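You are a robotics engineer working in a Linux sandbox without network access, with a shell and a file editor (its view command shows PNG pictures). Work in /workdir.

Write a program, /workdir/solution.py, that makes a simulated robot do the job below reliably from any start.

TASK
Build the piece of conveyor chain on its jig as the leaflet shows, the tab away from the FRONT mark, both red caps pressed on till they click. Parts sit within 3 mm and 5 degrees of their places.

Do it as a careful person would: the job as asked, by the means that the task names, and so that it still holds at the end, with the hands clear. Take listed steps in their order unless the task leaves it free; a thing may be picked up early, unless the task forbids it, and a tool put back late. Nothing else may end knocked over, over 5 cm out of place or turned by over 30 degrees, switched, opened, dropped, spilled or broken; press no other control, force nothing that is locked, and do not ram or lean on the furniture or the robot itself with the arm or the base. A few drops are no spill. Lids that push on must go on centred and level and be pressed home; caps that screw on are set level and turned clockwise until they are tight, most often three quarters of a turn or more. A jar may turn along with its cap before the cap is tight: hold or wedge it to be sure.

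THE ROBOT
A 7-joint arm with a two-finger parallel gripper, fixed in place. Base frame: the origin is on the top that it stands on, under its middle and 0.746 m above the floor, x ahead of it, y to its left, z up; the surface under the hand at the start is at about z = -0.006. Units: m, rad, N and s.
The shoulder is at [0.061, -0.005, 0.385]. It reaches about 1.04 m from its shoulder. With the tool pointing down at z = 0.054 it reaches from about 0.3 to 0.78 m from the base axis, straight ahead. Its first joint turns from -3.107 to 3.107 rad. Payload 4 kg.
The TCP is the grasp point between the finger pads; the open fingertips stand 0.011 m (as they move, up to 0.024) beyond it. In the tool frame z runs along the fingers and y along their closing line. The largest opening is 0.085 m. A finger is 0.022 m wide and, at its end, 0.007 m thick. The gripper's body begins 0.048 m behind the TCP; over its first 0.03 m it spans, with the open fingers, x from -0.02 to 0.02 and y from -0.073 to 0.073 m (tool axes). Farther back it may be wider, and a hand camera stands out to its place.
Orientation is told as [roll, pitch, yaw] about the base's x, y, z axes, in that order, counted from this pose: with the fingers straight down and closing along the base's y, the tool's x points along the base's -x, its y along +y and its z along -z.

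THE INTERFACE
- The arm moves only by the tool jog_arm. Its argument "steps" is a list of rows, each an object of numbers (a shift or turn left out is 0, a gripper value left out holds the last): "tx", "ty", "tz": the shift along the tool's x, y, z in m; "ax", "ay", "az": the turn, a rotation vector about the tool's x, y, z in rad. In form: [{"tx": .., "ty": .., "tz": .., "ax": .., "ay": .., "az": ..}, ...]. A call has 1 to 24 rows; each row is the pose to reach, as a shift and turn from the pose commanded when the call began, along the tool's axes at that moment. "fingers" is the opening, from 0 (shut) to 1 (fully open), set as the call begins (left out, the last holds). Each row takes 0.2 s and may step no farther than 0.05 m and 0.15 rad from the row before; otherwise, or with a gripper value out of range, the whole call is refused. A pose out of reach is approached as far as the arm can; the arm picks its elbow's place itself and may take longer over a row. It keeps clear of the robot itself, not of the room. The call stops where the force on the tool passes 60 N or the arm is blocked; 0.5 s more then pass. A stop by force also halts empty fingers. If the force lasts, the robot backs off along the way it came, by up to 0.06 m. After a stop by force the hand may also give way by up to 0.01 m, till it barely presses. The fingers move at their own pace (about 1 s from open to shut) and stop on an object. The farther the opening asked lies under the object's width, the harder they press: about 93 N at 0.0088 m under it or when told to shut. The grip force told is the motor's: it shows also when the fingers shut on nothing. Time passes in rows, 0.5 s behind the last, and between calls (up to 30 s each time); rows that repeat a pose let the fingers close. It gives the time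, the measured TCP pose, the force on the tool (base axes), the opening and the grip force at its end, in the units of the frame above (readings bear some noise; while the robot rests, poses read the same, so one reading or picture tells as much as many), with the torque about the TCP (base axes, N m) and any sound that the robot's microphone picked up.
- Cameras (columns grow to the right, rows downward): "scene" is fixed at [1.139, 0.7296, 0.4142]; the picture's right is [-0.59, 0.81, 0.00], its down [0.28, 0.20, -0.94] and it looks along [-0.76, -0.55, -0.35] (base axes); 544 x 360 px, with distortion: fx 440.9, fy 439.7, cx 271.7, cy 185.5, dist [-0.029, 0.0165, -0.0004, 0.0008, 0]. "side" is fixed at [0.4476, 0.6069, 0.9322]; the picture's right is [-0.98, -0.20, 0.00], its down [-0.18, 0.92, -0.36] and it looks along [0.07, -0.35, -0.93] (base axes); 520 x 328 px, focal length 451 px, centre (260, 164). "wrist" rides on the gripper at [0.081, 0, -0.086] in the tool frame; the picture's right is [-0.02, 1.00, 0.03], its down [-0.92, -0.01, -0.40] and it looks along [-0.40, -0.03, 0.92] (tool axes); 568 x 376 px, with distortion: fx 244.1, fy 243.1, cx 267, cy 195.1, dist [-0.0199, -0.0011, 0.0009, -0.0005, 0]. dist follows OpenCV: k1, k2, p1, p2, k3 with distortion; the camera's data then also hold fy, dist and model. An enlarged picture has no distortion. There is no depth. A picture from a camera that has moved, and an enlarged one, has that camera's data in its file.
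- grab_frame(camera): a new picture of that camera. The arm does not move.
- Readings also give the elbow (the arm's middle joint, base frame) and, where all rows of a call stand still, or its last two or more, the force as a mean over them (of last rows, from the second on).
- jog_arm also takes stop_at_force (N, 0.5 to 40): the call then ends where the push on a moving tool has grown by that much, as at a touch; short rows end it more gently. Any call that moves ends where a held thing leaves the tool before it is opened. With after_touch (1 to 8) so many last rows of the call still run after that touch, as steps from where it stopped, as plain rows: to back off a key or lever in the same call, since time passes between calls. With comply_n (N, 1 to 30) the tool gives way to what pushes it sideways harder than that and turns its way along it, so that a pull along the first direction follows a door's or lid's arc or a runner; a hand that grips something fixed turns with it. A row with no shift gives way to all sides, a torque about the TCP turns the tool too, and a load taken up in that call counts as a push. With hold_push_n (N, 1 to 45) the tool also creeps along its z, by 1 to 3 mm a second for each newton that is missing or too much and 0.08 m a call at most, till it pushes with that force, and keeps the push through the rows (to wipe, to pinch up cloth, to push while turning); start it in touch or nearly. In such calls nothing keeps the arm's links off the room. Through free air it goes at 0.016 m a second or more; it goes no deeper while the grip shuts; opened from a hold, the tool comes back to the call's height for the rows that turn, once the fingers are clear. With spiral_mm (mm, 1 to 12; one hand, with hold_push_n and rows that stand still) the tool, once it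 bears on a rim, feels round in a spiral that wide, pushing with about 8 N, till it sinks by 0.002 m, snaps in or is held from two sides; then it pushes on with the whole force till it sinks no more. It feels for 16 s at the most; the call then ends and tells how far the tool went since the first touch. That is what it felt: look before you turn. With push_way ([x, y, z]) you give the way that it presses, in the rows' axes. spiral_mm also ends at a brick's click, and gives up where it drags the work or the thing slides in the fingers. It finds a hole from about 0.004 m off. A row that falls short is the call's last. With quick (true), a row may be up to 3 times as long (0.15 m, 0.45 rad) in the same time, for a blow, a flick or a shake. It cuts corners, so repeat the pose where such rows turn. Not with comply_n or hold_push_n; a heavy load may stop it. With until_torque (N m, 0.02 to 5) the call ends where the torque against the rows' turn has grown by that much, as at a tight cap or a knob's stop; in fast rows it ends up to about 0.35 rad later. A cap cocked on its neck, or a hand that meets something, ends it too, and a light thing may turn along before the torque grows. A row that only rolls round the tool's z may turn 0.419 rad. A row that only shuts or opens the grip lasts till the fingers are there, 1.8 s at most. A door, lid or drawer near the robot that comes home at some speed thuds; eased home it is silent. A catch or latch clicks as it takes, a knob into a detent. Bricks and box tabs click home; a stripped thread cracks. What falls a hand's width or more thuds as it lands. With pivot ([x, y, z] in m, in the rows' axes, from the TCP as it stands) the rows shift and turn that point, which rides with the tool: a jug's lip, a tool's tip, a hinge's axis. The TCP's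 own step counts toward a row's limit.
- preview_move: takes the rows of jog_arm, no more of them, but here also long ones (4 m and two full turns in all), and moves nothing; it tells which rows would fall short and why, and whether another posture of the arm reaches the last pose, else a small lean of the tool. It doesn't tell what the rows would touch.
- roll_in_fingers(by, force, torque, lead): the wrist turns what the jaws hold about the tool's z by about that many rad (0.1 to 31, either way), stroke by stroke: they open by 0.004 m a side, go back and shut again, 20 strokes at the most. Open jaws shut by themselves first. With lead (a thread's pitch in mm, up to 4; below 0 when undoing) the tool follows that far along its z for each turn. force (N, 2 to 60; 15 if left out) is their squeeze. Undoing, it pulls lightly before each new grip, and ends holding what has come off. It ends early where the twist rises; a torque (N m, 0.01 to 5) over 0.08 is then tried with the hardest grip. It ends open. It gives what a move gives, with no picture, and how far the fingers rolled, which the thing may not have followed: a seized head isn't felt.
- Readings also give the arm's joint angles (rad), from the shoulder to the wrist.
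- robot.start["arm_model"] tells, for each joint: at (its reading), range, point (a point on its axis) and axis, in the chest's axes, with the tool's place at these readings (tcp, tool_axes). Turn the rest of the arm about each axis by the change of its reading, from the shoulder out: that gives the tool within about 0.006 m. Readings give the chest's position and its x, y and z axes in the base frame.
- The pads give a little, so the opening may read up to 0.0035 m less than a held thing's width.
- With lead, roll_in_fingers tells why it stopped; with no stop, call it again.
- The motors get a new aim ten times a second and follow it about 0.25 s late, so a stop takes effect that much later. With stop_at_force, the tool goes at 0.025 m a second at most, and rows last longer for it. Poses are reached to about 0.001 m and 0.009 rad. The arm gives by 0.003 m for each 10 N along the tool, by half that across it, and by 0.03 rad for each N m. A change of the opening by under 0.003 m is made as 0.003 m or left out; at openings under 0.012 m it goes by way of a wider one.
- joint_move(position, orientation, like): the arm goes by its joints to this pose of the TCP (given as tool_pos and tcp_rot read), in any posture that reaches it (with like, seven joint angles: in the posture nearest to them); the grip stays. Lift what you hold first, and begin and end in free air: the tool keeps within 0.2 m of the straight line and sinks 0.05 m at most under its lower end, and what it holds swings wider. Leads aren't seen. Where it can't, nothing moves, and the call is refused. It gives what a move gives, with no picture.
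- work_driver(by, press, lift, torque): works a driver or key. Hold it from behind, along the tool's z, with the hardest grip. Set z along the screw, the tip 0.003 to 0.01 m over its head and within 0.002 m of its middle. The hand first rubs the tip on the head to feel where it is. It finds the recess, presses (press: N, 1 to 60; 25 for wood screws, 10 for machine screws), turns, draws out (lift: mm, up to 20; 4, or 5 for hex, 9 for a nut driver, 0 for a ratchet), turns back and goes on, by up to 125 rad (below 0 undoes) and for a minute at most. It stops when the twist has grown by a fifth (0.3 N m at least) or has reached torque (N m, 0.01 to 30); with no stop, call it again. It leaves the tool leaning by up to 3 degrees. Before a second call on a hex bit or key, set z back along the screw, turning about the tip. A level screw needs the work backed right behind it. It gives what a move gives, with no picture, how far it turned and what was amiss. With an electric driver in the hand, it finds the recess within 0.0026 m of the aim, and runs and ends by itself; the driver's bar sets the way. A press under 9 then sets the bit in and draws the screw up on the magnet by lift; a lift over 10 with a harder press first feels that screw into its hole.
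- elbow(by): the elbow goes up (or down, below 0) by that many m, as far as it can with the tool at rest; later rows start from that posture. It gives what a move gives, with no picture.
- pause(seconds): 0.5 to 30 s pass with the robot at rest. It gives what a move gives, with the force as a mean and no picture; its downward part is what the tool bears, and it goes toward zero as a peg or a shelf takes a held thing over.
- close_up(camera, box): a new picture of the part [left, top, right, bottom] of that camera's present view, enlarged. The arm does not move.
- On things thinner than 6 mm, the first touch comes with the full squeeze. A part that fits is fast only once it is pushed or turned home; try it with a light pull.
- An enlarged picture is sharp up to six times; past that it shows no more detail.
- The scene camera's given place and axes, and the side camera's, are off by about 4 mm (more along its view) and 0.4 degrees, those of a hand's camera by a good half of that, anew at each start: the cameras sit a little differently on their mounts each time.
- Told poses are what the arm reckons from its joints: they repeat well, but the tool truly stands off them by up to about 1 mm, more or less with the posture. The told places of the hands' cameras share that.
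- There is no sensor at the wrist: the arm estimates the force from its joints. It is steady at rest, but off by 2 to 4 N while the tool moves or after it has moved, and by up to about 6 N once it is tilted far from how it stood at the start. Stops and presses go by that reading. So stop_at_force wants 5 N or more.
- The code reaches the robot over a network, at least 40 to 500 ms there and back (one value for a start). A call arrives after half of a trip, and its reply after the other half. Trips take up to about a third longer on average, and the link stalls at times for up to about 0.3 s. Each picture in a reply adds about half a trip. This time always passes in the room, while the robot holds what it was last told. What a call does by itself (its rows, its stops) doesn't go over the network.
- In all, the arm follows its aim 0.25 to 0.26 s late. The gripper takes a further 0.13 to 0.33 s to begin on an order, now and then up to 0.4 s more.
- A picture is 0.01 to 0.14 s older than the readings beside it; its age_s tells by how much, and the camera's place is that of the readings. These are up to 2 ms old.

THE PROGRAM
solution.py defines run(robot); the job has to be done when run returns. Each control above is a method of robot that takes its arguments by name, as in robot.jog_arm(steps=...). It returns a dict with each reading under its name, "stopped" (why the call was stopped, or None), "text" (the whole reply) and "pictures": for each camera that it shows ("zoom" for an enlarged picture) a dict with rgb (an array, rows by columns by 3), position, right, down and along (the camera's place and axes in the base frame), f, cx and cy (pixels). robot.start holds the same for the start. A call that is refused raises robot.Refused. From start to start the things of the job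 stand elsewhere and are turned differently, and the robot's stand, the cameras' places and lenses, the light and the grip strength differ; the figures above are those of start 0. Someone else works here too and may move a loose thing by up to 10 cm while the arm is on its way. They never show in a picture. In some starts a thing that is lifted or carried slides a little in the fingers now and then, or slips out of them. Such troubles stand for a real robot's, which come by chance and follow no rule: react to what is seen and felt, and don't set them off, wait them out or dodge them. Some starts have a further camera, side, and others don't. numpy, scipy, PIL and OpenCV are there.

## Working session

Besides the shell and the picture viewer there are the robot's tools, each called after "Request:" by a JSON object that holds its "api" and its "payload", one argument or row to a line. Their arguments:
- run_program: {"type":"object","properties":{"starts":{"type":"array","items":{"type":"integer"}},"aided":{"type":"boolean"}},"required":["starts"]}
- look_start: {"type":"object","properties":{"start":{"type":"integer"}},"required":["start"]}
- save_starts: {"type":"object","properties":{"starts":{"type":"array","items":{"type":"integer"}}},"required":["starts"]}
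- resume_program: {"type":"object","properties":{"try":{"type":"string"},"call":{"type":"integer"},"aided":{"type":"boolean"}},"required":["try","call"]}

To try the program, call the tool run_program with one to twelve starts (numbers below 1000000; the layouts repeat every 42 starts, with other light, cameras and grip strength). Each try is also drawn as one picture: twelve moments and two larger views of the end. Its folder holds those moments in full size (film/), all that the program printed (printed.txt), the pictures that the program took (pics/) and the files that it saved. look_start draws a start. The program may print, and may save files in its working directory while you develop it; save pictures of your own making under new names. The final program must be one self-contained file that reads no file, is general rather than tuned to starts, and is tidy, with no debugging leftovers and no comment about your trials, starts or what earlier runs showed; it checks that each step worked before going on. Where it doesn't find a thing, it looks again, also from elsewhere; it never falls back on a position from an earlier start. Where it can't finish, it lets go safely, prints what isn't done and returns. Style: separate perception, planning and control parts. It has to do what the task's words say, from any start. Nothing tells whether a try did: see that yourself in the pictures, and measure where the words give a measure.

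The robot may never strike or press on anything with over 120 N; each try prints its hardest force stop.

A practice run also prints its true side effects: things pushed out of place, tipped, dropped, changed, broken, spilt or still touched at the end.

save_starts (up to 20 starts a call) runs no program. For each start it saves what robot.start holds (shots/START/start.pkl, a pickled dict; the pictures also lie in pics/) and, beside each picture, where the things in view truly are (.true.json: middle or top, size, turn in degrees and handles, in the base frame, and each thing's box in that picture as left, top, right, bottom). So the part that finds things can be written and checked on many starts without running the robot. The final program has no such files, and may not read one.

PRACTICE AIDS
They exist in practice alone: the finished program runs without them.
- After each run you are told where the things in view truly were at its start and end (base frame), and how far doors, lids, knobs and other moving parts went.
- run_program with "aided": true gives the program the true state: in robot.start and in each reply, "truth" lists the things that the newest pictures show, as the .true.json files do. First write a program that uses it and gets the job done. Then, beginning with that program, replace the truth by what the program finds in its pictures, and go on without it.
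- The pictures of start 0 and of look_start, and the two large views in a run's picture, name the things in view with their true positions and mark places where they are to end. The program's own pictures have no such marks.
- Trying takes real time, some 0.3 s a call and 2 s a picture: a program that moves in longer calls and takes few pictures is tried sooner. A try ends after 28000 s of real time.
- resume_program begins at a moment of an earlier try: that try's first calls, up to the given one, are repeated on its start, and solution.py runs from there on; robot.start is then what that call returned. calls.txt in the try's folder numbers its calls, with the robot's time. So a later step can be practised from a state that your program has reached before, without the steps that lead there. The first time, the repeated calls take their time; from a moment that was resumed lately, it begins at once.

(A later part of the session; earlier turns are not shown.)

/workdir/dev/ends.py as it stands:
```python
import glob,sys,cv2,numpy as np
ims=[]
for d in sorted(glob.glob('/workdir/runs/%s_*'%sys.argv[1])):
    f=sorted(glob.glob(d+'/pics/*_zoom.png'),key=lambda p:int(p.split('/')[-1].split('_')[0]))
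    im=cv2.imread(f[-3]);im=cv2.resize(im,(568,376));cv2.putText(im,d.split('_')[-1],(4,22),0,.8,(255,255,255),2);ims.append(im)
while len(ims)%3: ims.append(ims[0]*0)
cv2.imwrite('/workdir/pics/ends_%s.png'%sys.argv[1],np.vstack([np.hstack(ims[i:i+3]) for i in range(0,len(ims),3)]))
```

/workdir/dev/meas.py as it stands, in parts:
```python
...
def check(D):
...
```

View /workdir/pics/ends_027.png

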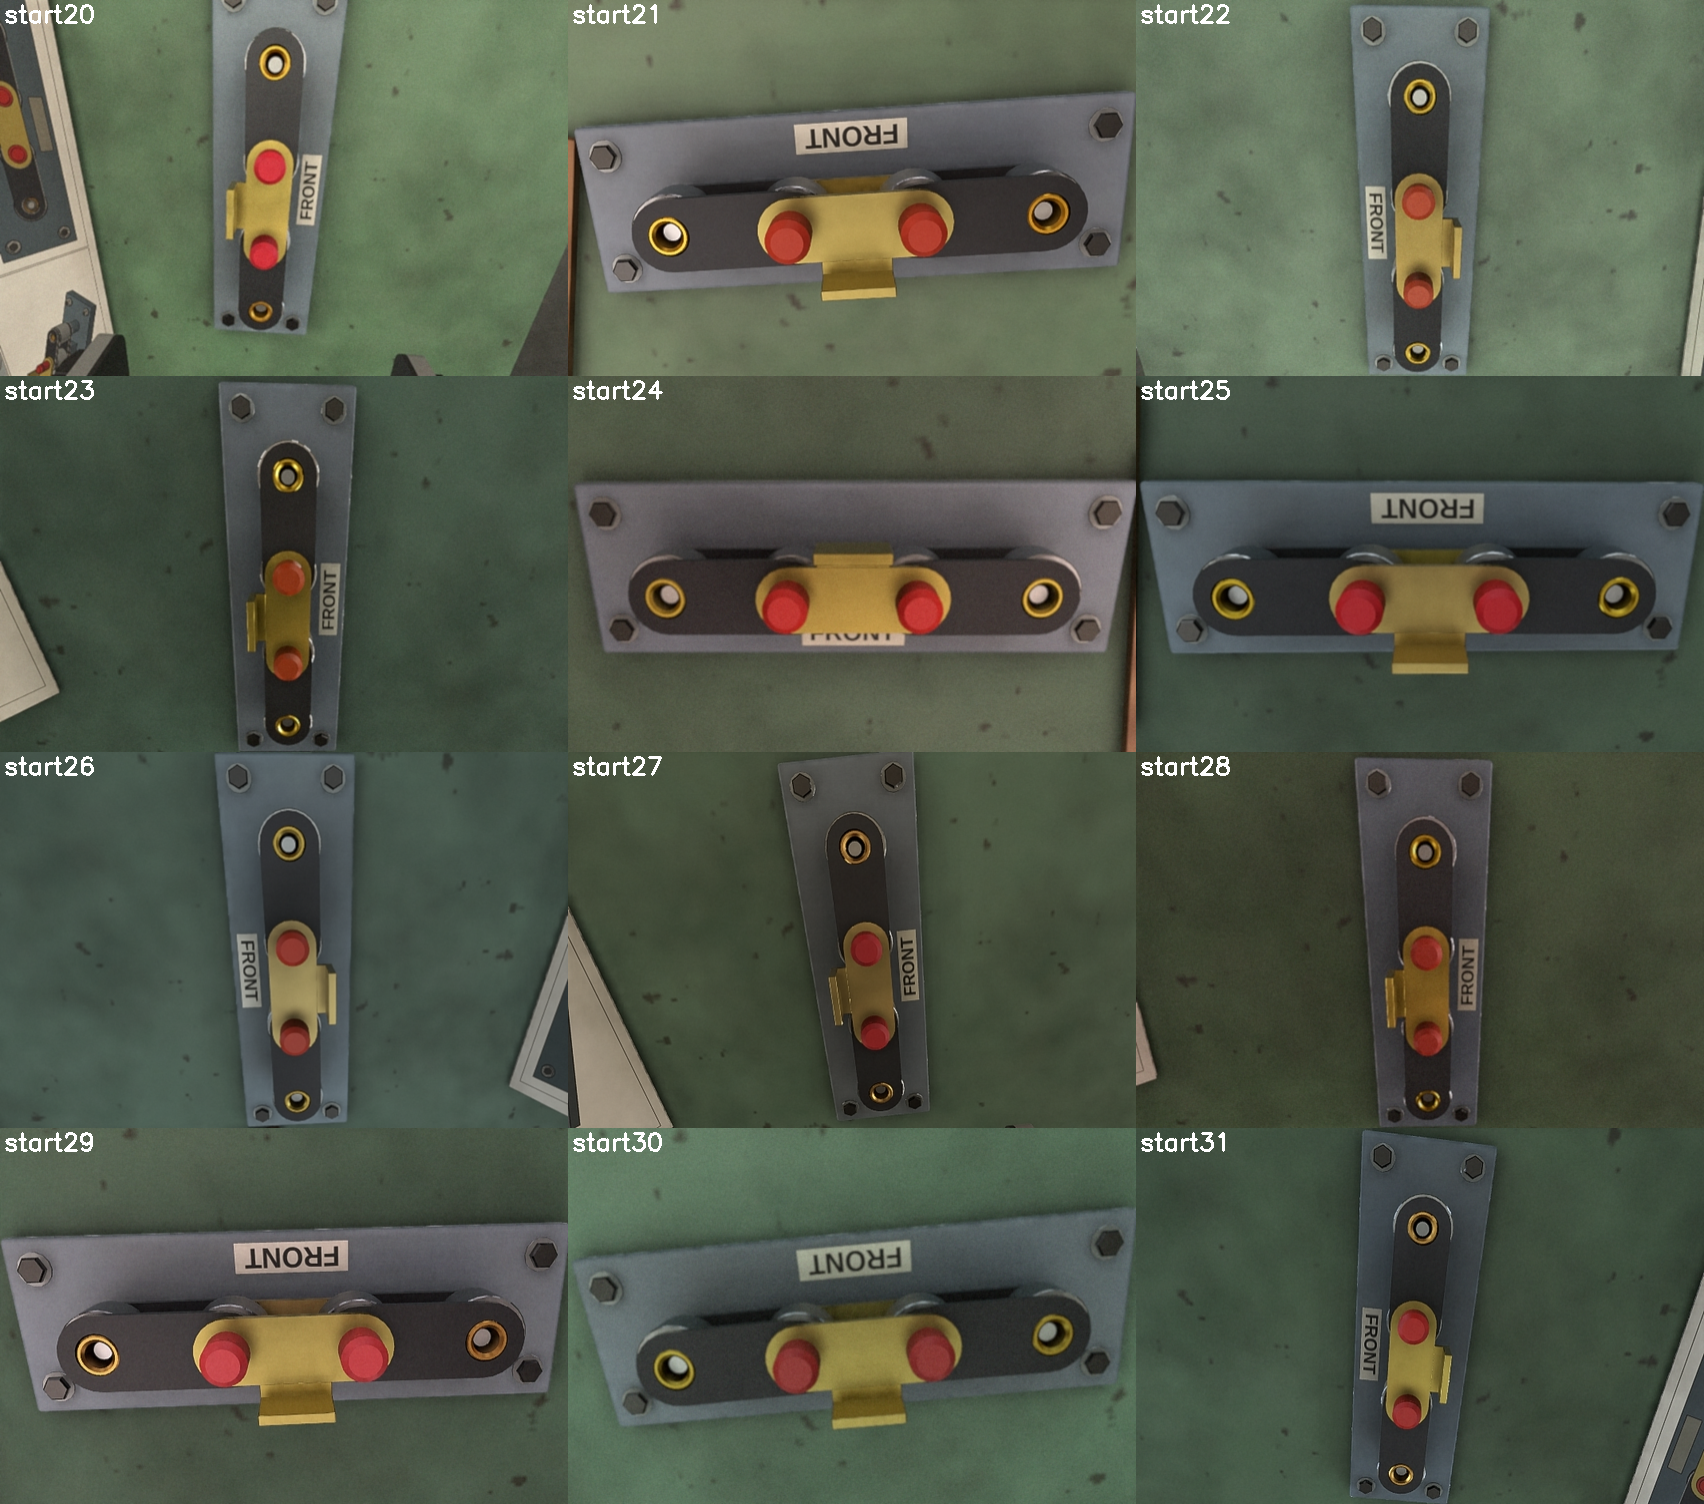

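Request:
{"api": "run_program", "payload": {
  "starts": [32,33,34,35,36,37,38,39,40,41]
}}

```text
start 32: the program ran to its end; ended at 585 s after 323 calls; force stops 0; side effects: none; picture: runs/028_start32/film.png
truly, at the start (base frame, m): pin link middle [0.575, 0.201, 0.019], turned -101.0 degrees; bush link middle [0.783, 0.473, 0.008], turned 23.0 degrees; inner link plate middle [0.253, 0.396, 0.012], turned -32.0 degrees; bush link middle [0.68, 0.343, 0.008], turned 132.0 degrees; inner link plate middle [0.244, 0.337, 0.012], turned 158.0 degrees; chain roller middle [0.372, 0.376, 0.003], turned -149.0 degrees; chain roller middle [0.82, 0.259, 0.003], turned 79.0 degrees; chain roller middle [0.313, 0.52, 0.003], turned -23.0 degrees; chain roller middle [0.382, 0.461, 0.003], turned 180.0 degrees; tab plate middle [0.348, 0.212, 0.005], turned -127.0 degrees; pin cap middle [0.601, 0.473, 0.002], turned 175.0 degrees; pin cap middle [0.439, 0.52, 0.002], turned -160.0 degrees; leaflet middle [0.459, 0.029, 0.124], turned -179.0 degrees; link plate rest middle [0.239, 0.33, 0.002], turned 167.0 degrees
truly, at the end (base frame, m): pin link middle [0.472, 0.302, 0.041], turned -5.0 degrees; bush link middle [0.423, 0.306, 0.037], turned -4.0 degrees; inner link plate middle [0.423, 0.306, 0.049], turned -4.0 degrees; bush link middle [0.521, 0.298, 0.037], turned 175.0 degrees; inner link plate middle [0.521, 0.298, 0.049], turned 175.0 degrees; chain roller middle [0.546, 0.297, 0.037], turned -154.0 degrees; chain roller middle [0.398, 0.308, 0.037], turned 104.0 degrees; chain roller middle [0.448, 0.305, 0.037], turned -57.0 degrees; chain roller middle [0.496, 0.301, 0.037], turned 145.0 degrees; tab plate middle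 [0.471, 0.298, 0.064], turned 176.0 degrees; pin cap middle [0.497, 0.3, 0.064], turned -160.0 degrees; pin cap middle [0.447, 0.304, 0.064], turned 165.0 degrees; leaflet middle [0.459, 0.029, 0.124], turned -179.0 degrees; link plate rest middle [0.242, 0.334, 0.002], turned 167.0 degrees
The chain is built.

start 33: the program ran to its end; ended at 706 s after 378 calls; force stops 0; side effects: none; picture: runs/028_start33/film.png
truly, at the start (base frame, m): pin link middle [0.143, -0.227, 0.021], turned -32.0 degrees; bush link middle [0.54, -0.279, 0.01], turned 3.0 degrees; inner link plate middle [0.742, -0.385, 0.014], turned 168.0 degrees; bush link middle [0.265, -0.268, 0.01], turned -79.0 degrees; inner link plate middle [0.739, -0.331, 0.014], turned 12.0 degrees; chain roller middle [0.451, -0.311, 0.006], turned -122.0 degrees; chain roller middle [0.17, -0.315, 0.006], turned -23.0 degrees; chain roller middle [0.48, -0.248, 0.006], turned 83.0 degrees; chain roller middle [0.41, -0.088, 0.006], turned -81.0 degrees; tab plate middle [0.618, -0.384, 0.008], turned 60.0 degrees; pin cap middle [0.32, -0.249, 0.004], turned -33.0 degrees; pin cap middle [0.529, -0.337, 0.004], turned 168.0 degrees
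truly, at the end (base frame, m): pin link middle [0.489, -0.19, 0.042], turned 1.0 degrees; bush link middle [0.441, -0.191, 0.039], turned 1.0 degrees; inner link plate middle [0.537, -0.189, 0.05], turned -180.0 degrees; bush link middle [0.536, -0.189, 0.039], turned 1.0 degrees; inner link plate middle [0.441, -0.191, 0.05], turned 2.0 degrees; chain roller middle [0.465, -0.191, 0.039], turned -57.0 degrees; chain roller middle [0.561, -0.189, 0.039], turned 38.0 degrees; chain roller middle [0.417, -0.192, 0.039], turned 83.0 degrees; chain roller middle [0.512, -0.19, 0.039], turned -80.0 degrees; tab plate middle [0.489, -0.186, 0.064], turned 1.0 degrees; pin cap middle [0.513, -0.19, 0.065], turned -63.0 degrees; pin cap middle [0.465, -0.191, 0.065], turned -161.0 degrees; leaflet middle [0.583, 0.102, 0.134], turned 9.0 degrees; link plate rest middle [0.739, -0.325, 0.004], turned 0.0 degrees
Trying again: the roller is no longer where it was seen.
Trying again: the inner plate has to be laid down first.
The chain is built.

start 34: the program ran to its end; ended at 764 s after 341 calls; force stops 0; side effects: none; picture: runs/028_start34/film.png
truly, at the start (base frame, m): pin link middle [0.49, 0.233, 0.026], turned -151.0 degrees; bush link middle [0.648, 0.404, 0.014], turned -17.0 degrees; inner link plate middle [0.166, 0.464, 0.017], turned -8.0 degrees; bush link middle [0.668, 0.311, 0.014], turned 23.0 degrees; inner link plate middle [0.156, 0.404, 0.017], turned -28.0 degrees; chain roller middle [0.587, 0.331, 0.009], turned 45.0 degrees; chain roller middle [0.514, 0.431, 0.009], turned 1.0 degrees; chain roller middle [0.436, 0.536, 0.009], turned 31.0 degrees; chain roller middle [0.199, 0.185, 0.009], turned 136.0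 degrees; tab plate middle [0.039, 0.429, 0.011], turned -20.0 degrees; pin cap middle [0.301, 0.472, 0.007], turned 177.0 degrees; pin cap middle [0.196, 0.516, 0.007], turned 129.0 degrees; link plate rest middle [0.161, 0.398, 0.006], turned 177.0 degrees
truly, at the end (base frame, m): pin link middle [0.378, 0.312, 0.05], turned -2.0 degrees; bush link middle [0.432, 0.31, 0.046], turned -2.0 degrees; inner link plate middle [0.324, 0.313, 0.059], turned -2.0 degrees; bush link middle [0.324, 0.313, 0.046], turned -2.0 degrees; inner link plate middle [0.432, 0.31, 0.059], turned 178.0 degrees; chain roller middle [0.404, 0.311, 0.046], turned 73.0 degrees; chain roller middle [0.458, 0.309, 0.046], turned -2.0 degrees; chain roller middle [0.297, 0.314, 0.046], turned 29.0 degrees; chain roller middle [0.351, 0.313, 0.046], turned 162.0 degrees; tab plate middle [0.378, 0.307, 0.075], turned 178.0 degrees; pin cap middle [0.405, 0.311, 0.076], turned 85.0 degrees; pin cap middle [0.351, 0.313, 0.076], turned 126.0 degrees; leaflet middle [0.449, 0.003, 0.126], turned 174.0 degrees; link plate rest middle [0.161, 0.397, 0.006], turned 177.0 degrees
Trying again: the bush link is no longer where it was seen.
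The chain is built.

start 35: the program ran to its end; ended at 670 s after 351 calls; force stops 0; side effects: none; picture: runs/028_start35/film.png
truly, at the start (base frame, m): pin link middle [0.489, -0.102, 0.024], turned -70.0 degrees; bush link middle [0.628, -0.211, 0.014], turned -112.0 degrees; inner link plate middle [0.469, 0.129, 0.018], turned 143.0 degrees; bush link middle [0.777, -0.048, 0.014], turned 119.0 degrees; inner link plate middle [0.437, 0.089, 0.018], turned 129.0 degrees; chain roller middle [0.579, -0.317, 0.01], turned -6.0 degrees; chain roller middle [0.556, -0.142, 0.01], turned -143.0 degrees; chain roller middle [0.856, -0.16, 0.01], turned 81.0 degrees; chain roller middle [0.658, 0.033, 0.01], turned 35.0 degrees; tab plate middle [0.541, 0.223, 0.011], turned 62.0 degrees; pin cap middle [0.585, 0.155, 0.008], turned -87.0 degrees; pin cap middle [0.673, 0.097, 0.008], turned 130.0 degrees; link plate rest middle [0.434, 0.081, 0.008], turned 139.0 degrees; leaflet middle [0.316, -0.2, 0.138], turned 147.0 degrees
truly, at the end (base frame, m): pin link middle [0.561, -0.049, 0.045], turned -43.0 degrees; bush link middle [0.596, -0.081, 0.042], turned -44.0 degrees; inner link plate middle [0.526, -0.017, 0.053], turned 138.0 degrees; bush link middle [0.526, -0.017, 0.042], turned 138.0 degrees; inner link plate middle [0.595, -0.081, 0.053], turned 136.0 degrees; chain roller middle [0.544, -0.033, 0.042], turned -19.0 degrees; chain roller middle [0.613, -0.097, 0.042], turned -128.0 degrees; chain roller middle [0.509, -0.001, 0.042], turned 98.0 degrees; chain roller middle [0.579, -0.065, 0.042], turned 51.0 degrees; tab plate middle [0.559, -0.052, 0.067], turned 137.0 degrees; pin cap middle [0.544, -0.033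, 0.068], turned -100.0 degrees; pin cap middle [0.579, -0.065, 0.068], turned -152.0 degrees; link plate rest middle [0.434, 0.081, 0.008], turned 139.0 degrees; leaflet middle [0.316, -0.2, 0.138], turned 147.0 degrees
Trying again: the cap is no longer where it was seen.
The chain is built.

start 36: the program ran to its end; ended at 635 s after 324 calls; force stops 0; side effects: none; picture: runs/028_start36/film.png
truly, at the start (base frame, m): pin link middle [0.697, 0.083, 0.024], turned 39.0 degrees; bush link middle [0.656, -0.11, 0.013], turned 13.0 degrees; inner link plate middle [0.292, -0.034, 0.017], turned 177.0 degrees; bush link middle [0.752, 0.003, 0.013], turned -46.0 degrees; inner link plate middle [0.275, -0.089, 0.017], turned 149.0 degrees; chain roller middle [0.579, -0.185, 0.009], turned 100.0 degrees; chain roller middle [0.656, -0.175, 0.009], turned -122.0 degrees; chain roller middle [0.506, -0.188, 0.009], turned -172.0 degrees; chain roller middle [0.457, -0.008, 0.009], turned 124.0 degrees; tab plate middle [0.567, 0.039, 0.011], turned 112.0 degrees; pin cap middle [0.537, 0.114, 0.007], turned 83.0 degrees; pin cap middle [0.411, 0.112, 0.007], turned -136.0 degrees
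truly, at the end (base frame, m): pin link middle [0.49, -0.089, 0.046], turned 0.0 degrees; bush link middle [0.54, -0.089, 0.043], turned -1.0 degrees; inner link plate middle [0.539, -0.089, 0.055], turned 179.0 degrees; bush link middle [0.441, -0.089, 0.043], turned -1.0 degrees; inner link plate middle [0.441, -0.089, 0.055], turned 179.0 degrees; chain roller middle [0.466, -0.09, 0.043], turned 40.0 degrees; chain roller middle [0.416, -0.088, 0.043], turned -130.0 degrees; chain roller middle [0.515, -0.089, 0.043], turned -142.0 degrees; chain roller middle [0.564, -0.089, 0.043], turned 124.0 degrees; tab plate middle [0.49, -0.094, 0.069], turned 180.0 degrees; pin cap middle [0.515, -0.089, 0.07], turned 113.0 degrees; pin cap middle [0.466, -0.089, 0.07], turned -166.0 degrees; leaflet middle [0.369, -0.372, 0.14], turned -176.0 degrees; link plate rest middle [0.276, -0.091, 0.007], turned 165.0 degrees
The chain is built.

start 37: the program ran to its end; ended at 692 s after 358 calls; force stops 0; side effects: none; picture: runs/028_start37/film.png
truly, at the start (base frame, m): pin link middle [0.731, 0.16, 0.02], turned -5.0 degrees; bush link middle [0.858, 0.289, 0.008], turned -178.0 degrees; inner link plate middle [0.298, 0.295, 0.012], turned -143.0 degrees; bush link middle [0.615, 0.407, 0.008], turned -144.0 degrees; inner link plate middle [0.334, 0.247, 0.012], turned -139.0 degrees; chain roller middle [0.409, 0.372, 0.004], turned 158.0 degrees; chain roller middle [0.397, 0.468, 0.004], turned -121.0 degrees; chain roller middle [0.607, 0.201, 0.004], turned 93.0 degrees; chain roller middle [0.5, 0.418, 0.004], turned 112.0 degrees; tab plate middle [0.502, 0.252, 0.013], turned 126.0 degrees; pin cap middle [0.569, 0.508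, 0.002], turned 17.0 degrees; pin cap middle [0.45, 0.51, 0.002], turned 161.0 degrees; leaflet middle [0.466, 0.003, 0.129], turned 174.0 degrees; link plate rest middle [0.336, 0.24, 0.002], turned -144.0 degrees
truly, at the end (base frame, m): pin link middle [0.551, 0.31, 0.043], turned -3.0 degrees; bush link middle [0.5, 0.313, 0.039], turned 176.0 degrees; inner link plate middle [0.5, 0.313, 0.051], turned 175.0 degrees; bush link middle [0.602, 0.307, 0.039], turned 176.0 degrees; inner link plate middle [0.602, 0.307, 0.051], turned 176.0 degrees; chain roller middle [0.526, 0.312, 0.039], turned 155.0 degrees; chain roller middle [0.475, 0.316, 0.039], turned -127.0 degrees; chain roller middle [0.577, 0.309, 0.039], turned 90.0 degrees; chain roller middle [0.628, 0.306, 0.039], turned 108.0 degrees; tab plate middle [0.551, 0.306, 0.066], turned 176.0 degrees; pin cap middle [0.577, 0.309, 0.067], turned 44.0 degrees; pin cap middle [0.526, 0.312, 0.067], turned 127.0 degrees; link plate rest middle [0.336, 0.241, 0.002], turned -144.0 degrees; leaflet middle [0.466, 0.003, 0.129], turned 174.0 degrees
Trying again: the roller slipped out of the fingers.
The chain is built.

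start 38: the program ran to its end; ended at 753 s after 349 calls; force stops 0; side effects: none; picture: runs/028_start38/film.png
truly, at the start (base frame, m): pin link middle [0.163, -0.233, 0.023], turned 95.0 degrees; bush link middle [0.272, -0.276, 0.011], turned 4.0 degrees; inner link plate middle [0.717, -0.362, 0.015], turned -15.0 degrees; bush link middle [0.275, -0.378, 0.011], turned -34.0 degrees; inner link plate middle [0.715, -0.299, 0.015], turned -9.0 degrees; chain roller middle [0.271, -0.445, 0.007], turned -174.0 degrees; chain roller middle [0.367, -0.108, 0.007], turned 13.0 degrees; chain roller middle [0.65, -0.45, 0.007], turned 87.0 degrees; chain roller middle [0.551, -0.143, 0.007], turned -19.0 degrees; tab plate middle [0.607, -0.32, 0.024], turned -90.0 degrees; pin cap middle [0.457, -0.423, 0.005], turned -2.0 degrees; pin cap middle [0.598, -0.36, 0.005], turned -10.0 degrees; link plate rest middle [0.716, -0.298, 0.004], turned -3.0 degrees
truly, at the end (base frame, m): pin link middle [0.502, -0.243, 0.046], turned 180.0 degrees; bush link middle [0.449, -0.243, 0.043], turned 0.0 degrees; inner link plate middle [0.553, -0.243, 0.055], turned -1.0 degrees; bush link middle [0.553, -0.243, 0.043], turned -1.0 degrees; inner link plate middle [0.449, -0.242, 0.055], turned 0.0 degrees; chain roller middle [0.58, -0.244, 0.042], turned -145.0 degrees; chain roller middle [0.476, -0.242, 0.042], turned 13.0 degrees; chain roller middle [0.527, -0.243, 0.042], turned 116.0 degrees; chain roller middle [0.423, -0.242, 0.042], turned -48.0 degrees; tab plate middle [0.502, -0.239, 0.07], turned 0.0 degrees; pin cap middle [0.528, -0.243, 0.071], turned -32.0 degrees; pin cap middle [0.475, -0.243, 0.071], turned 20.0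 degrees; leaflet middle [0.37, 0.04, 0.139], turned 3.0 degrees; link plate rest middle [0.716, -0.297, 0.004], turned -3.0 degrees
The chain is built.

start 39: the program ran to its end; ended at 784 s after 339 calls; force stops 0; side effects: none; picture: runs/028_start39/film.png
truly, at the start (base frame, m): pin link middle [0.308, 0.307, 0.018], turned 92.0 degrees; bush link middle [0.162, 0.438, 0.007], turned 31.0 degrees; inner link plate middle [0.342, 0.787, 0.011], turned -86.0 degrees; bush link middle [0.391, 0.4, 0.007], turned -88.0 degrees; inner link plate middle [0.285, 0.775, 0.011], turned -59.0 degrees; chain roller middle [0.326, 0.568, 0.003], turned -47.0 degrees; chain roller middle [0.149, 0.58, 0.003], turned -75.0 degrees; chain roller middle [0.15, 0.321, 0.003], turned -3.0 degrees; chain roller middle [0.325, 0.469, 0.003], turned 65.0 degrees; tab plate middle [0.195, 0.779, 0.021], turned 26.0 degrees; pin cap middle [0.435, 0.364, 0.002], turned -39.0 degrees; pin cap middle [0.409, 0.515, 0.002], turned 82.0 degrees
truly, at the end (base frame, m): pin link middle [0.251, 0.534, 0.039], turned 94.0 degrees; bush link middle [0.254, 0.487, 0.036], turned 95.0 degrees; inner link plate middle [0.247, 0.581, 0.047], turned -86.0 degrees; bush link middle [0.247, 0.581, 0.036], turned -86.0 degrees; inner link plate middle [0.254, 0.487, 0.047], turned -85.0 degrees; chain roller middle [0.256, 0.463, 0.036], turned -40.0 degrees; chain roller middle [0.249, 0.558, 0.036], turned -73.0 degrees; chain roller middle [0.246, 0.605, 0.036], turned -2.0 degrees; chain roller middle [0.252, 0.511, 0.036], turned 114.0 degrees; tab plate middle [0.246, 0.534, 0.061], turned 94.0 degrees; pin cap middle [0.249, 0.558, 0.062], turned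 -5.0 degrees; pin cap middle [0.252, 0.511, 0.062], turned 85.0 degrees; leaflet middle [-0.044, 0.517, 0.132], turned 98.0 degrees; link plate rest middle [0.275, 0.776, 0.001], turned 97.0 degrees
The chain is built.

start 40: the program ran to its end; ended at 639 s after 326 calls; force stops 0; side effects: none; picture: runs/028_start40/film.png
truly, at the start (base frame, m): pin link middle [0.377, 0.275, 0.018], turned -28.0 degrees; bush link middle [0.205, 0.519, 0.007], turned -39.0 degrees; inner link plate middle [0.368, 0.703, 0.011], turned -103.0 degrees; bush link middle [0.453, 0.146, 0.007], turned 25.0 degrees; inner link plate middle [0.31, 0.707, 0.011], turned 87.0 degrees; chain roller middle [0.379, 0.568, 0.003], turned -130.0 degrees; chain roller middle [0.386, 0.413, 0.003], turned 119.0 degrees; chain roller middle [0.377, 0.472, 0.003], turned 31.0 degrees; chain roller middle [0.268, 0.605, 0.003], turned 82.0 degrees; tab plate middle [0.258, 0.766, 0.012], turned 139.0 degrees; pin cap middle [0.523, 0.358, 0.001], turned 176.0 degrees; pin cap middle [0.494, 0.551, 0.001], turned 69.0 degrees
truly, at the end (base frame, m): pin link middle [0.32, 0.44, 0.039], turned -90.0 degrees; bush link middle [0.32, 0.393, 0.035], turned -90.0 degrees; inner link plate middle [0.321, 0.487, 0.047], turned -90.0 degrees; bush link middle [0.32, 0.488, 0.035], turned 90.0 degrees; inner link plate middle [0.32, 0.393, 0.047], turned 90.0 degrees; chain roller middle [0.321, 0.464, 0.035], turned -125.0 degrees; chain roller middle [0.321, 0.416, 0.035], turned 149.0 degrees; chain roller middle [0.32, 0.37, 0.035], turned 31.0 degrees; chain roller middle [0.321, 0.511, 0.035], turned 82.0 degrees; tab plate middle [0.316, 0.441, 0.06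], turned 90.0 degrees; pin cap middle [0.32, 0.464, 0.061], turned -154.0 degrees; pin cap middle [0.32, 0.417, 0.061], turned 69.0 degrees; leaflet middle [0.03, 0.514, 0.131], turned 90.0 degrees; link plate rest middle [0.307, 0.713, 0.001], turned 77.0 degrees
The chain is built.

start 41: the program ran to its end; ended at 824 s after 361 calls; force stops 0; side effects: none; picture: runs/028_start41/film.png
truly, at the start (base frame, m): pin link middle [0.336, 0.154, 0.025], turned -76.0 degrees; bush link middle [0.393, 0.225, 0.013], turned -155.0 degrees; inner link plate middle [0.706, 0.43, 0.017], turned -73.0 degrees; bush link middle [0.464, 0.064, 0.013], turned 140.0 degrees; inner link plate middle [0.645, 0.433, 0.017], turned 82.0 degrees; chain roller middle [0.545, 0.112, 0.009], turned 159.0 degrees; chain roller middle [0.461, 0.31, 0.009], turned 176.0 degrees; chain roller middle [0.609, 0.205, 0.009], turned -152.0 degrees; chain roller middle [0.696, 0.196, 0.009], turned -103.0 degrees; tab plate middle [0.547, 0.417, 0.019], turned 97.0 degrees; pin cap middle [0.56, 0.0, 0.007], turned 118.0 degrees; pin cap middle [0.657, 0.148, 0.007], turned 174.0 degrees
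truly, at the end (base frame, m): pin link middle [0.499, 0.223, 0.048], turned -135.0 degrees; bush link middle [0.463, 0.187, 0.044], turned -135.0 degrees; inner link plate middle [0.536, 0.259, 0.056], turned -134.0 degrees; bush link middle [0.536, 0.259, 0.044], turned -134.0 degrees; inner link plate middle [0.463, 0.187, 0.056], turned 45.0 degrees; chain roller middle [0.518, 0.241, 0.044], turned 176.0 degrees; chain roller middle [0.445, 0.169, 0.044], turned 162.0 degrees; chain roller middle [0.481, 0.205, 0.044], turned -167.0 degrees; chain roller middle [0.554, 0.278, 0.044], turned -87.0 degrees; tab plate middle [0.496, 0.226, 0.071], turned 45.0 degrees; pin cap middle [0.517, 0.241, 0.072], turned 133.0 degrees; pin cap middle [0.481, 0.205, 0.072], turned -171.0 degrees; leaflet middle [0.283, 0.412, 0.134], turned 54.0 degrees; link plate rest middle [0.646, 0.438, 0.007], turned 85.0 degrees
Trying again: the inner plate has to be laid down first.
The chain is built.
```

```bash
cd /workdir/dev && python3 ends.py 028 && python3 - <<'E'
from meas import check
check({
32:'472 302 41 -5;423 306 37 -4;521 298 37 175;423 306 49 -4;521 298 49 175;546 297 37;398 308 37;448 305 37;496 301 37;471 298 64 176;497 300 64;447 304 64',
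33:'489 -190 42 1;441 -191 39 1;536 -189 39 1;537 -189 50 -180;441 -191 50 2;465 -191 39;561 -189 39;417 -192 39;512 -190 39;489 -186 64 1;513 -190 65;465 -191 65',
34:'378 312 50 -2;432 310 46 -2;324 313 46 -2;324 313 59 -2;432 310 59 178;404 311 46;458 309 46;297 314 46;351 313 46;378 307 75 178;405 311 76;351 313 76',
35:'561 -49 45 -43;596 -81 42 -44;526 -17 42 138;526 -17 53 138;595 -81 53 136;544 -33 42;613 -97 42;509 -1 42;579 -65 42;559 -52 67 137;544 -33 68;579 -65 68',
36:'490 -89 46 0;540 -89 43 -1;441 -89 43 -1;539 -89 55 179;441 -89 55 179;466 -90 43;416 -88 43;515 -89 43;564 -89 43;490 -94 69 180;515 -89 70;466 -89 70',
37:'551 310 43 -3;500 313 39 176;602 307 39 176;500 313 51 175;602 307 51 176;526 312 39;475 316 39;577 309 39;628 306 39;551 306 66 176;577 309 67;526 312 67',
38:'502 -243 46 180;449 -243 43 0;553 -243 43 -1;553 -243 55 -1;449 -242 55 0;580 -244 42;476 -242 42;527 -243 42;423 -242 42;502 -239 70 0;528 -243 71;475 -243 71',
39:'251 534 39 94;254 487 36 95;247 581 36 -86;247 581 47 -86;254 487 47 -85;256 463 36;249 558 36;246 605 36;252 511 36;246 534 61 94;249 558 62;252 511 62',
40:'320 440 39 -90;320 393 35 -90;320 488 35 90;321 487 47 -90;320 393 47 90;321 464 35;321 416 35;320 370 35;321 511 35;316 441 60 90;320 464 61;320 417 61',
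41:'499 223 48 -135;463 187 44 -135;536 259 44 -134;536 259 56 -134;463 187 56 45;518 241 44;445 169 44;481 205 44;554 278 44;496 226 71 45;517 241 72;481 205 72'})
E
cd ..; md5sum solution.py runs/027_start20/solution.py runs/028_start41/solution.py; for k in slipped "laid down" "no longer"; do echo "$k: $(cat runs/02[78]_*/printed.txt | grep -c "$k") in $(grep -l "$k" runs/02[78]_*/printed.txt | wc -l) tries"; done
```

```text
32 pitch 49.5  worst level offset 1.3 mm  height 0.8 mm  turn 1 deg  caps over tab [0, 0]
33 pitch 48.0  worst level offset 1.1 mm  height 0.5 mm  turn 1 deg  caps over tab [1, 1]
34 pitch 53.7  worst level offset 0.8 mm  height 0.7 mm  turn 0 deg  caps over tab [1, 1]
35 pitch 47.2  worst level offset 0.9 mm  height 0.8 mm  turn 1 deg  caps over tab [1, 1]
36 pitch 49.3  worst level offset 1.3 mm  height 0.8 mm  turn 1 deg  caps over tab [1, 1]
37 pitch 51.1  worst level offset 1.2 mm  height 1.0 mm  turn 2 deg  caps over tab [1, 1]
38 pitch 52.3  worst level offset 1.5 mm  height 0.6 mm  turn 1 deg  caps over tab [1, 1]
39 pitch 47.5  worst level offset 0.9 mm  height 0.7 mm  turn 1 deg  caps over tab [1, 1]
40 pitch 47.0  worst level offset 1.3 mm  height 0.8 mm  turn 0 deg  caps over tab [1, 1]
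41 pitch 51.4  worst level offset 0.8 mm  height 1.1 mm  turn 1 deg  caps over tab [1, 1]
21c854636de85d1e332a222f39ad7def  solution.py
21c854636de85d1e332a222f39ad7def  runs/027_start20/solution.py
21c854636de85d1e332a222f39ad7def  runs/028_start41/solution.py
slipped: 9 in 5 tries
laid down: 5 in 5 tries
no longer: 9 in 9 tries
```

View /workdir/pics/ends_028.png

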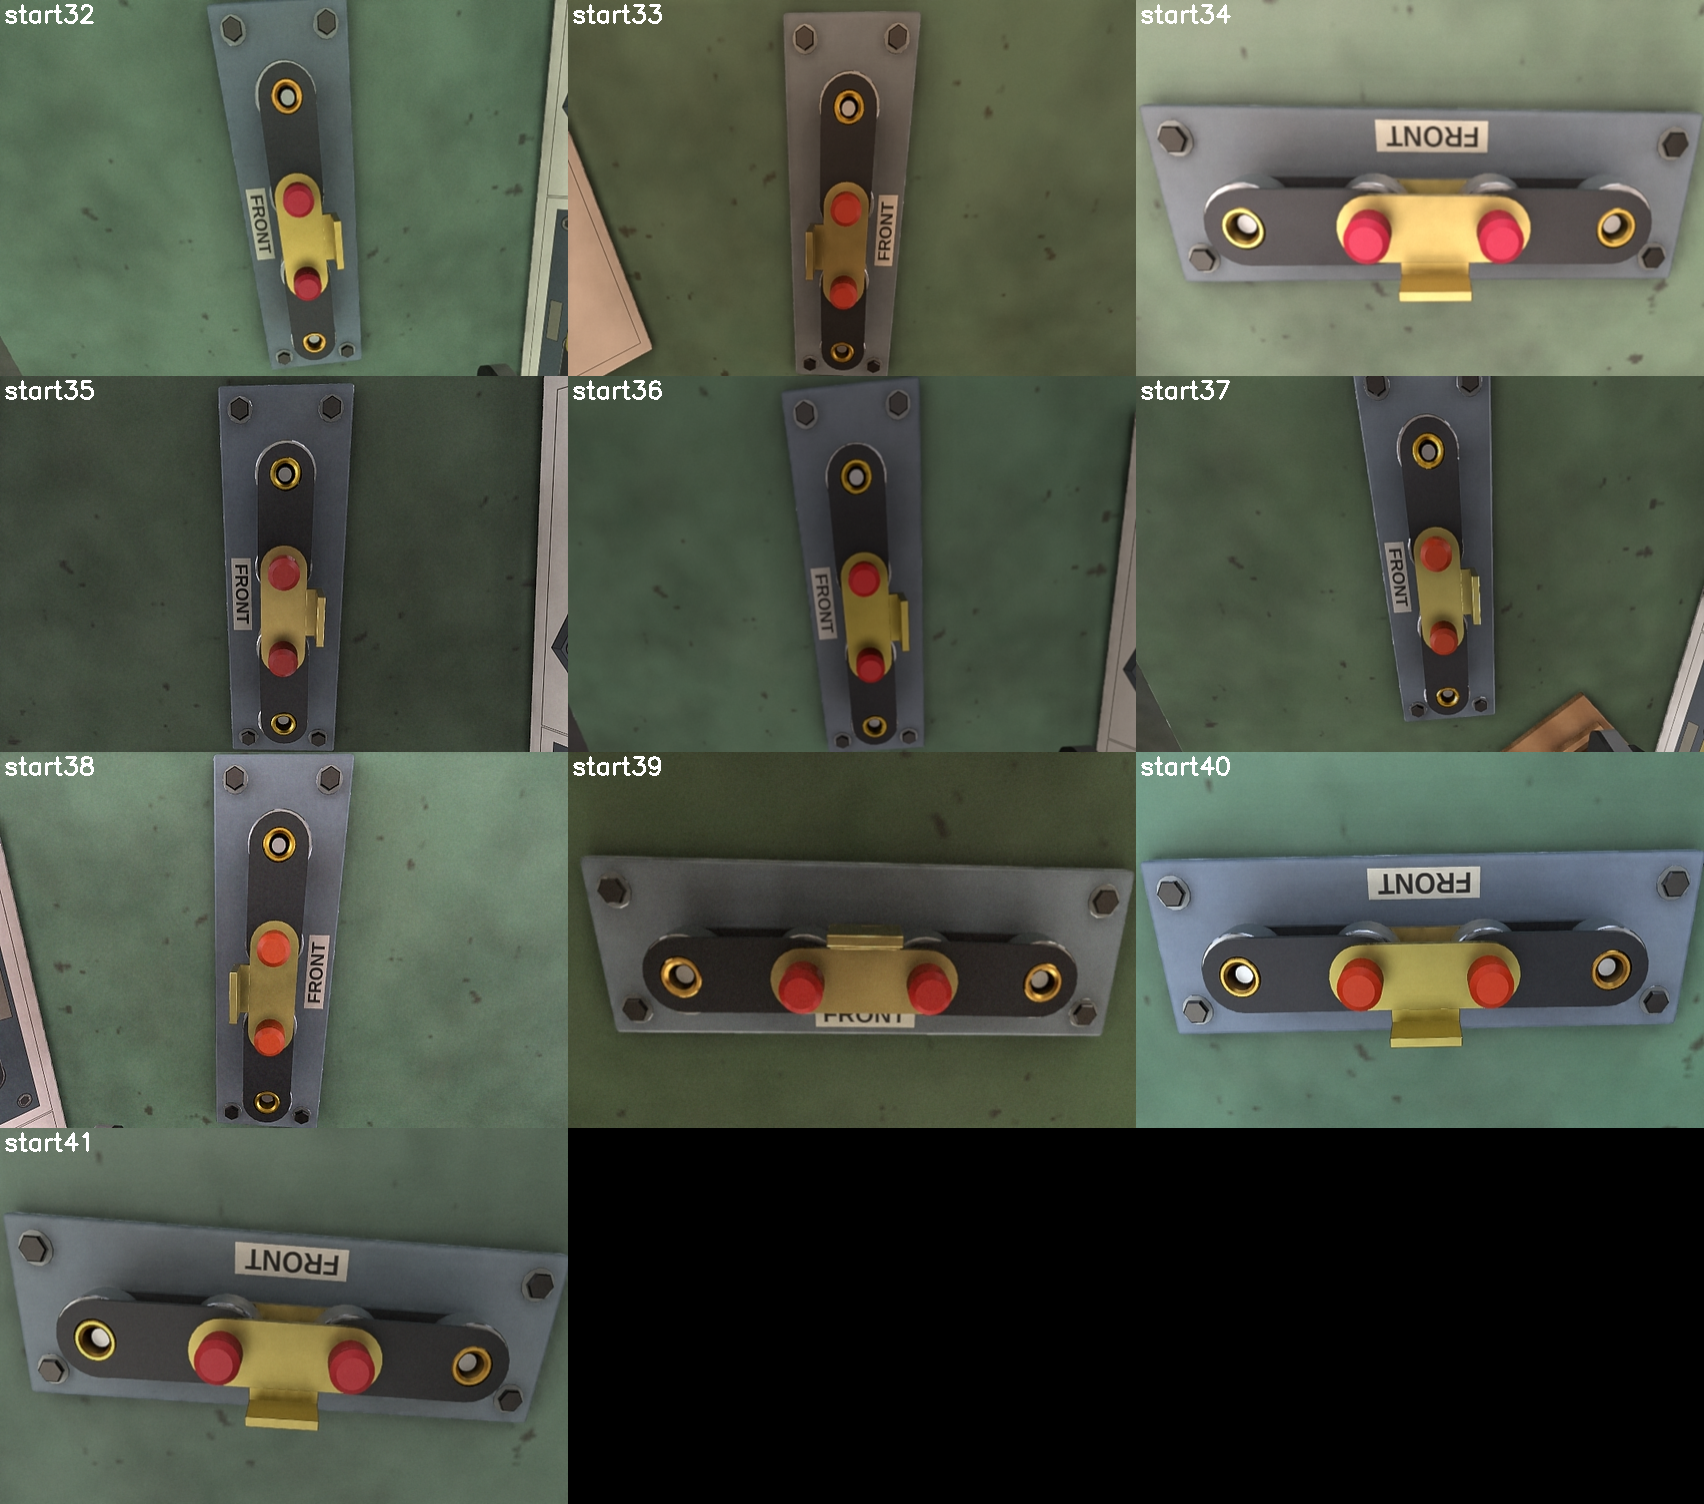

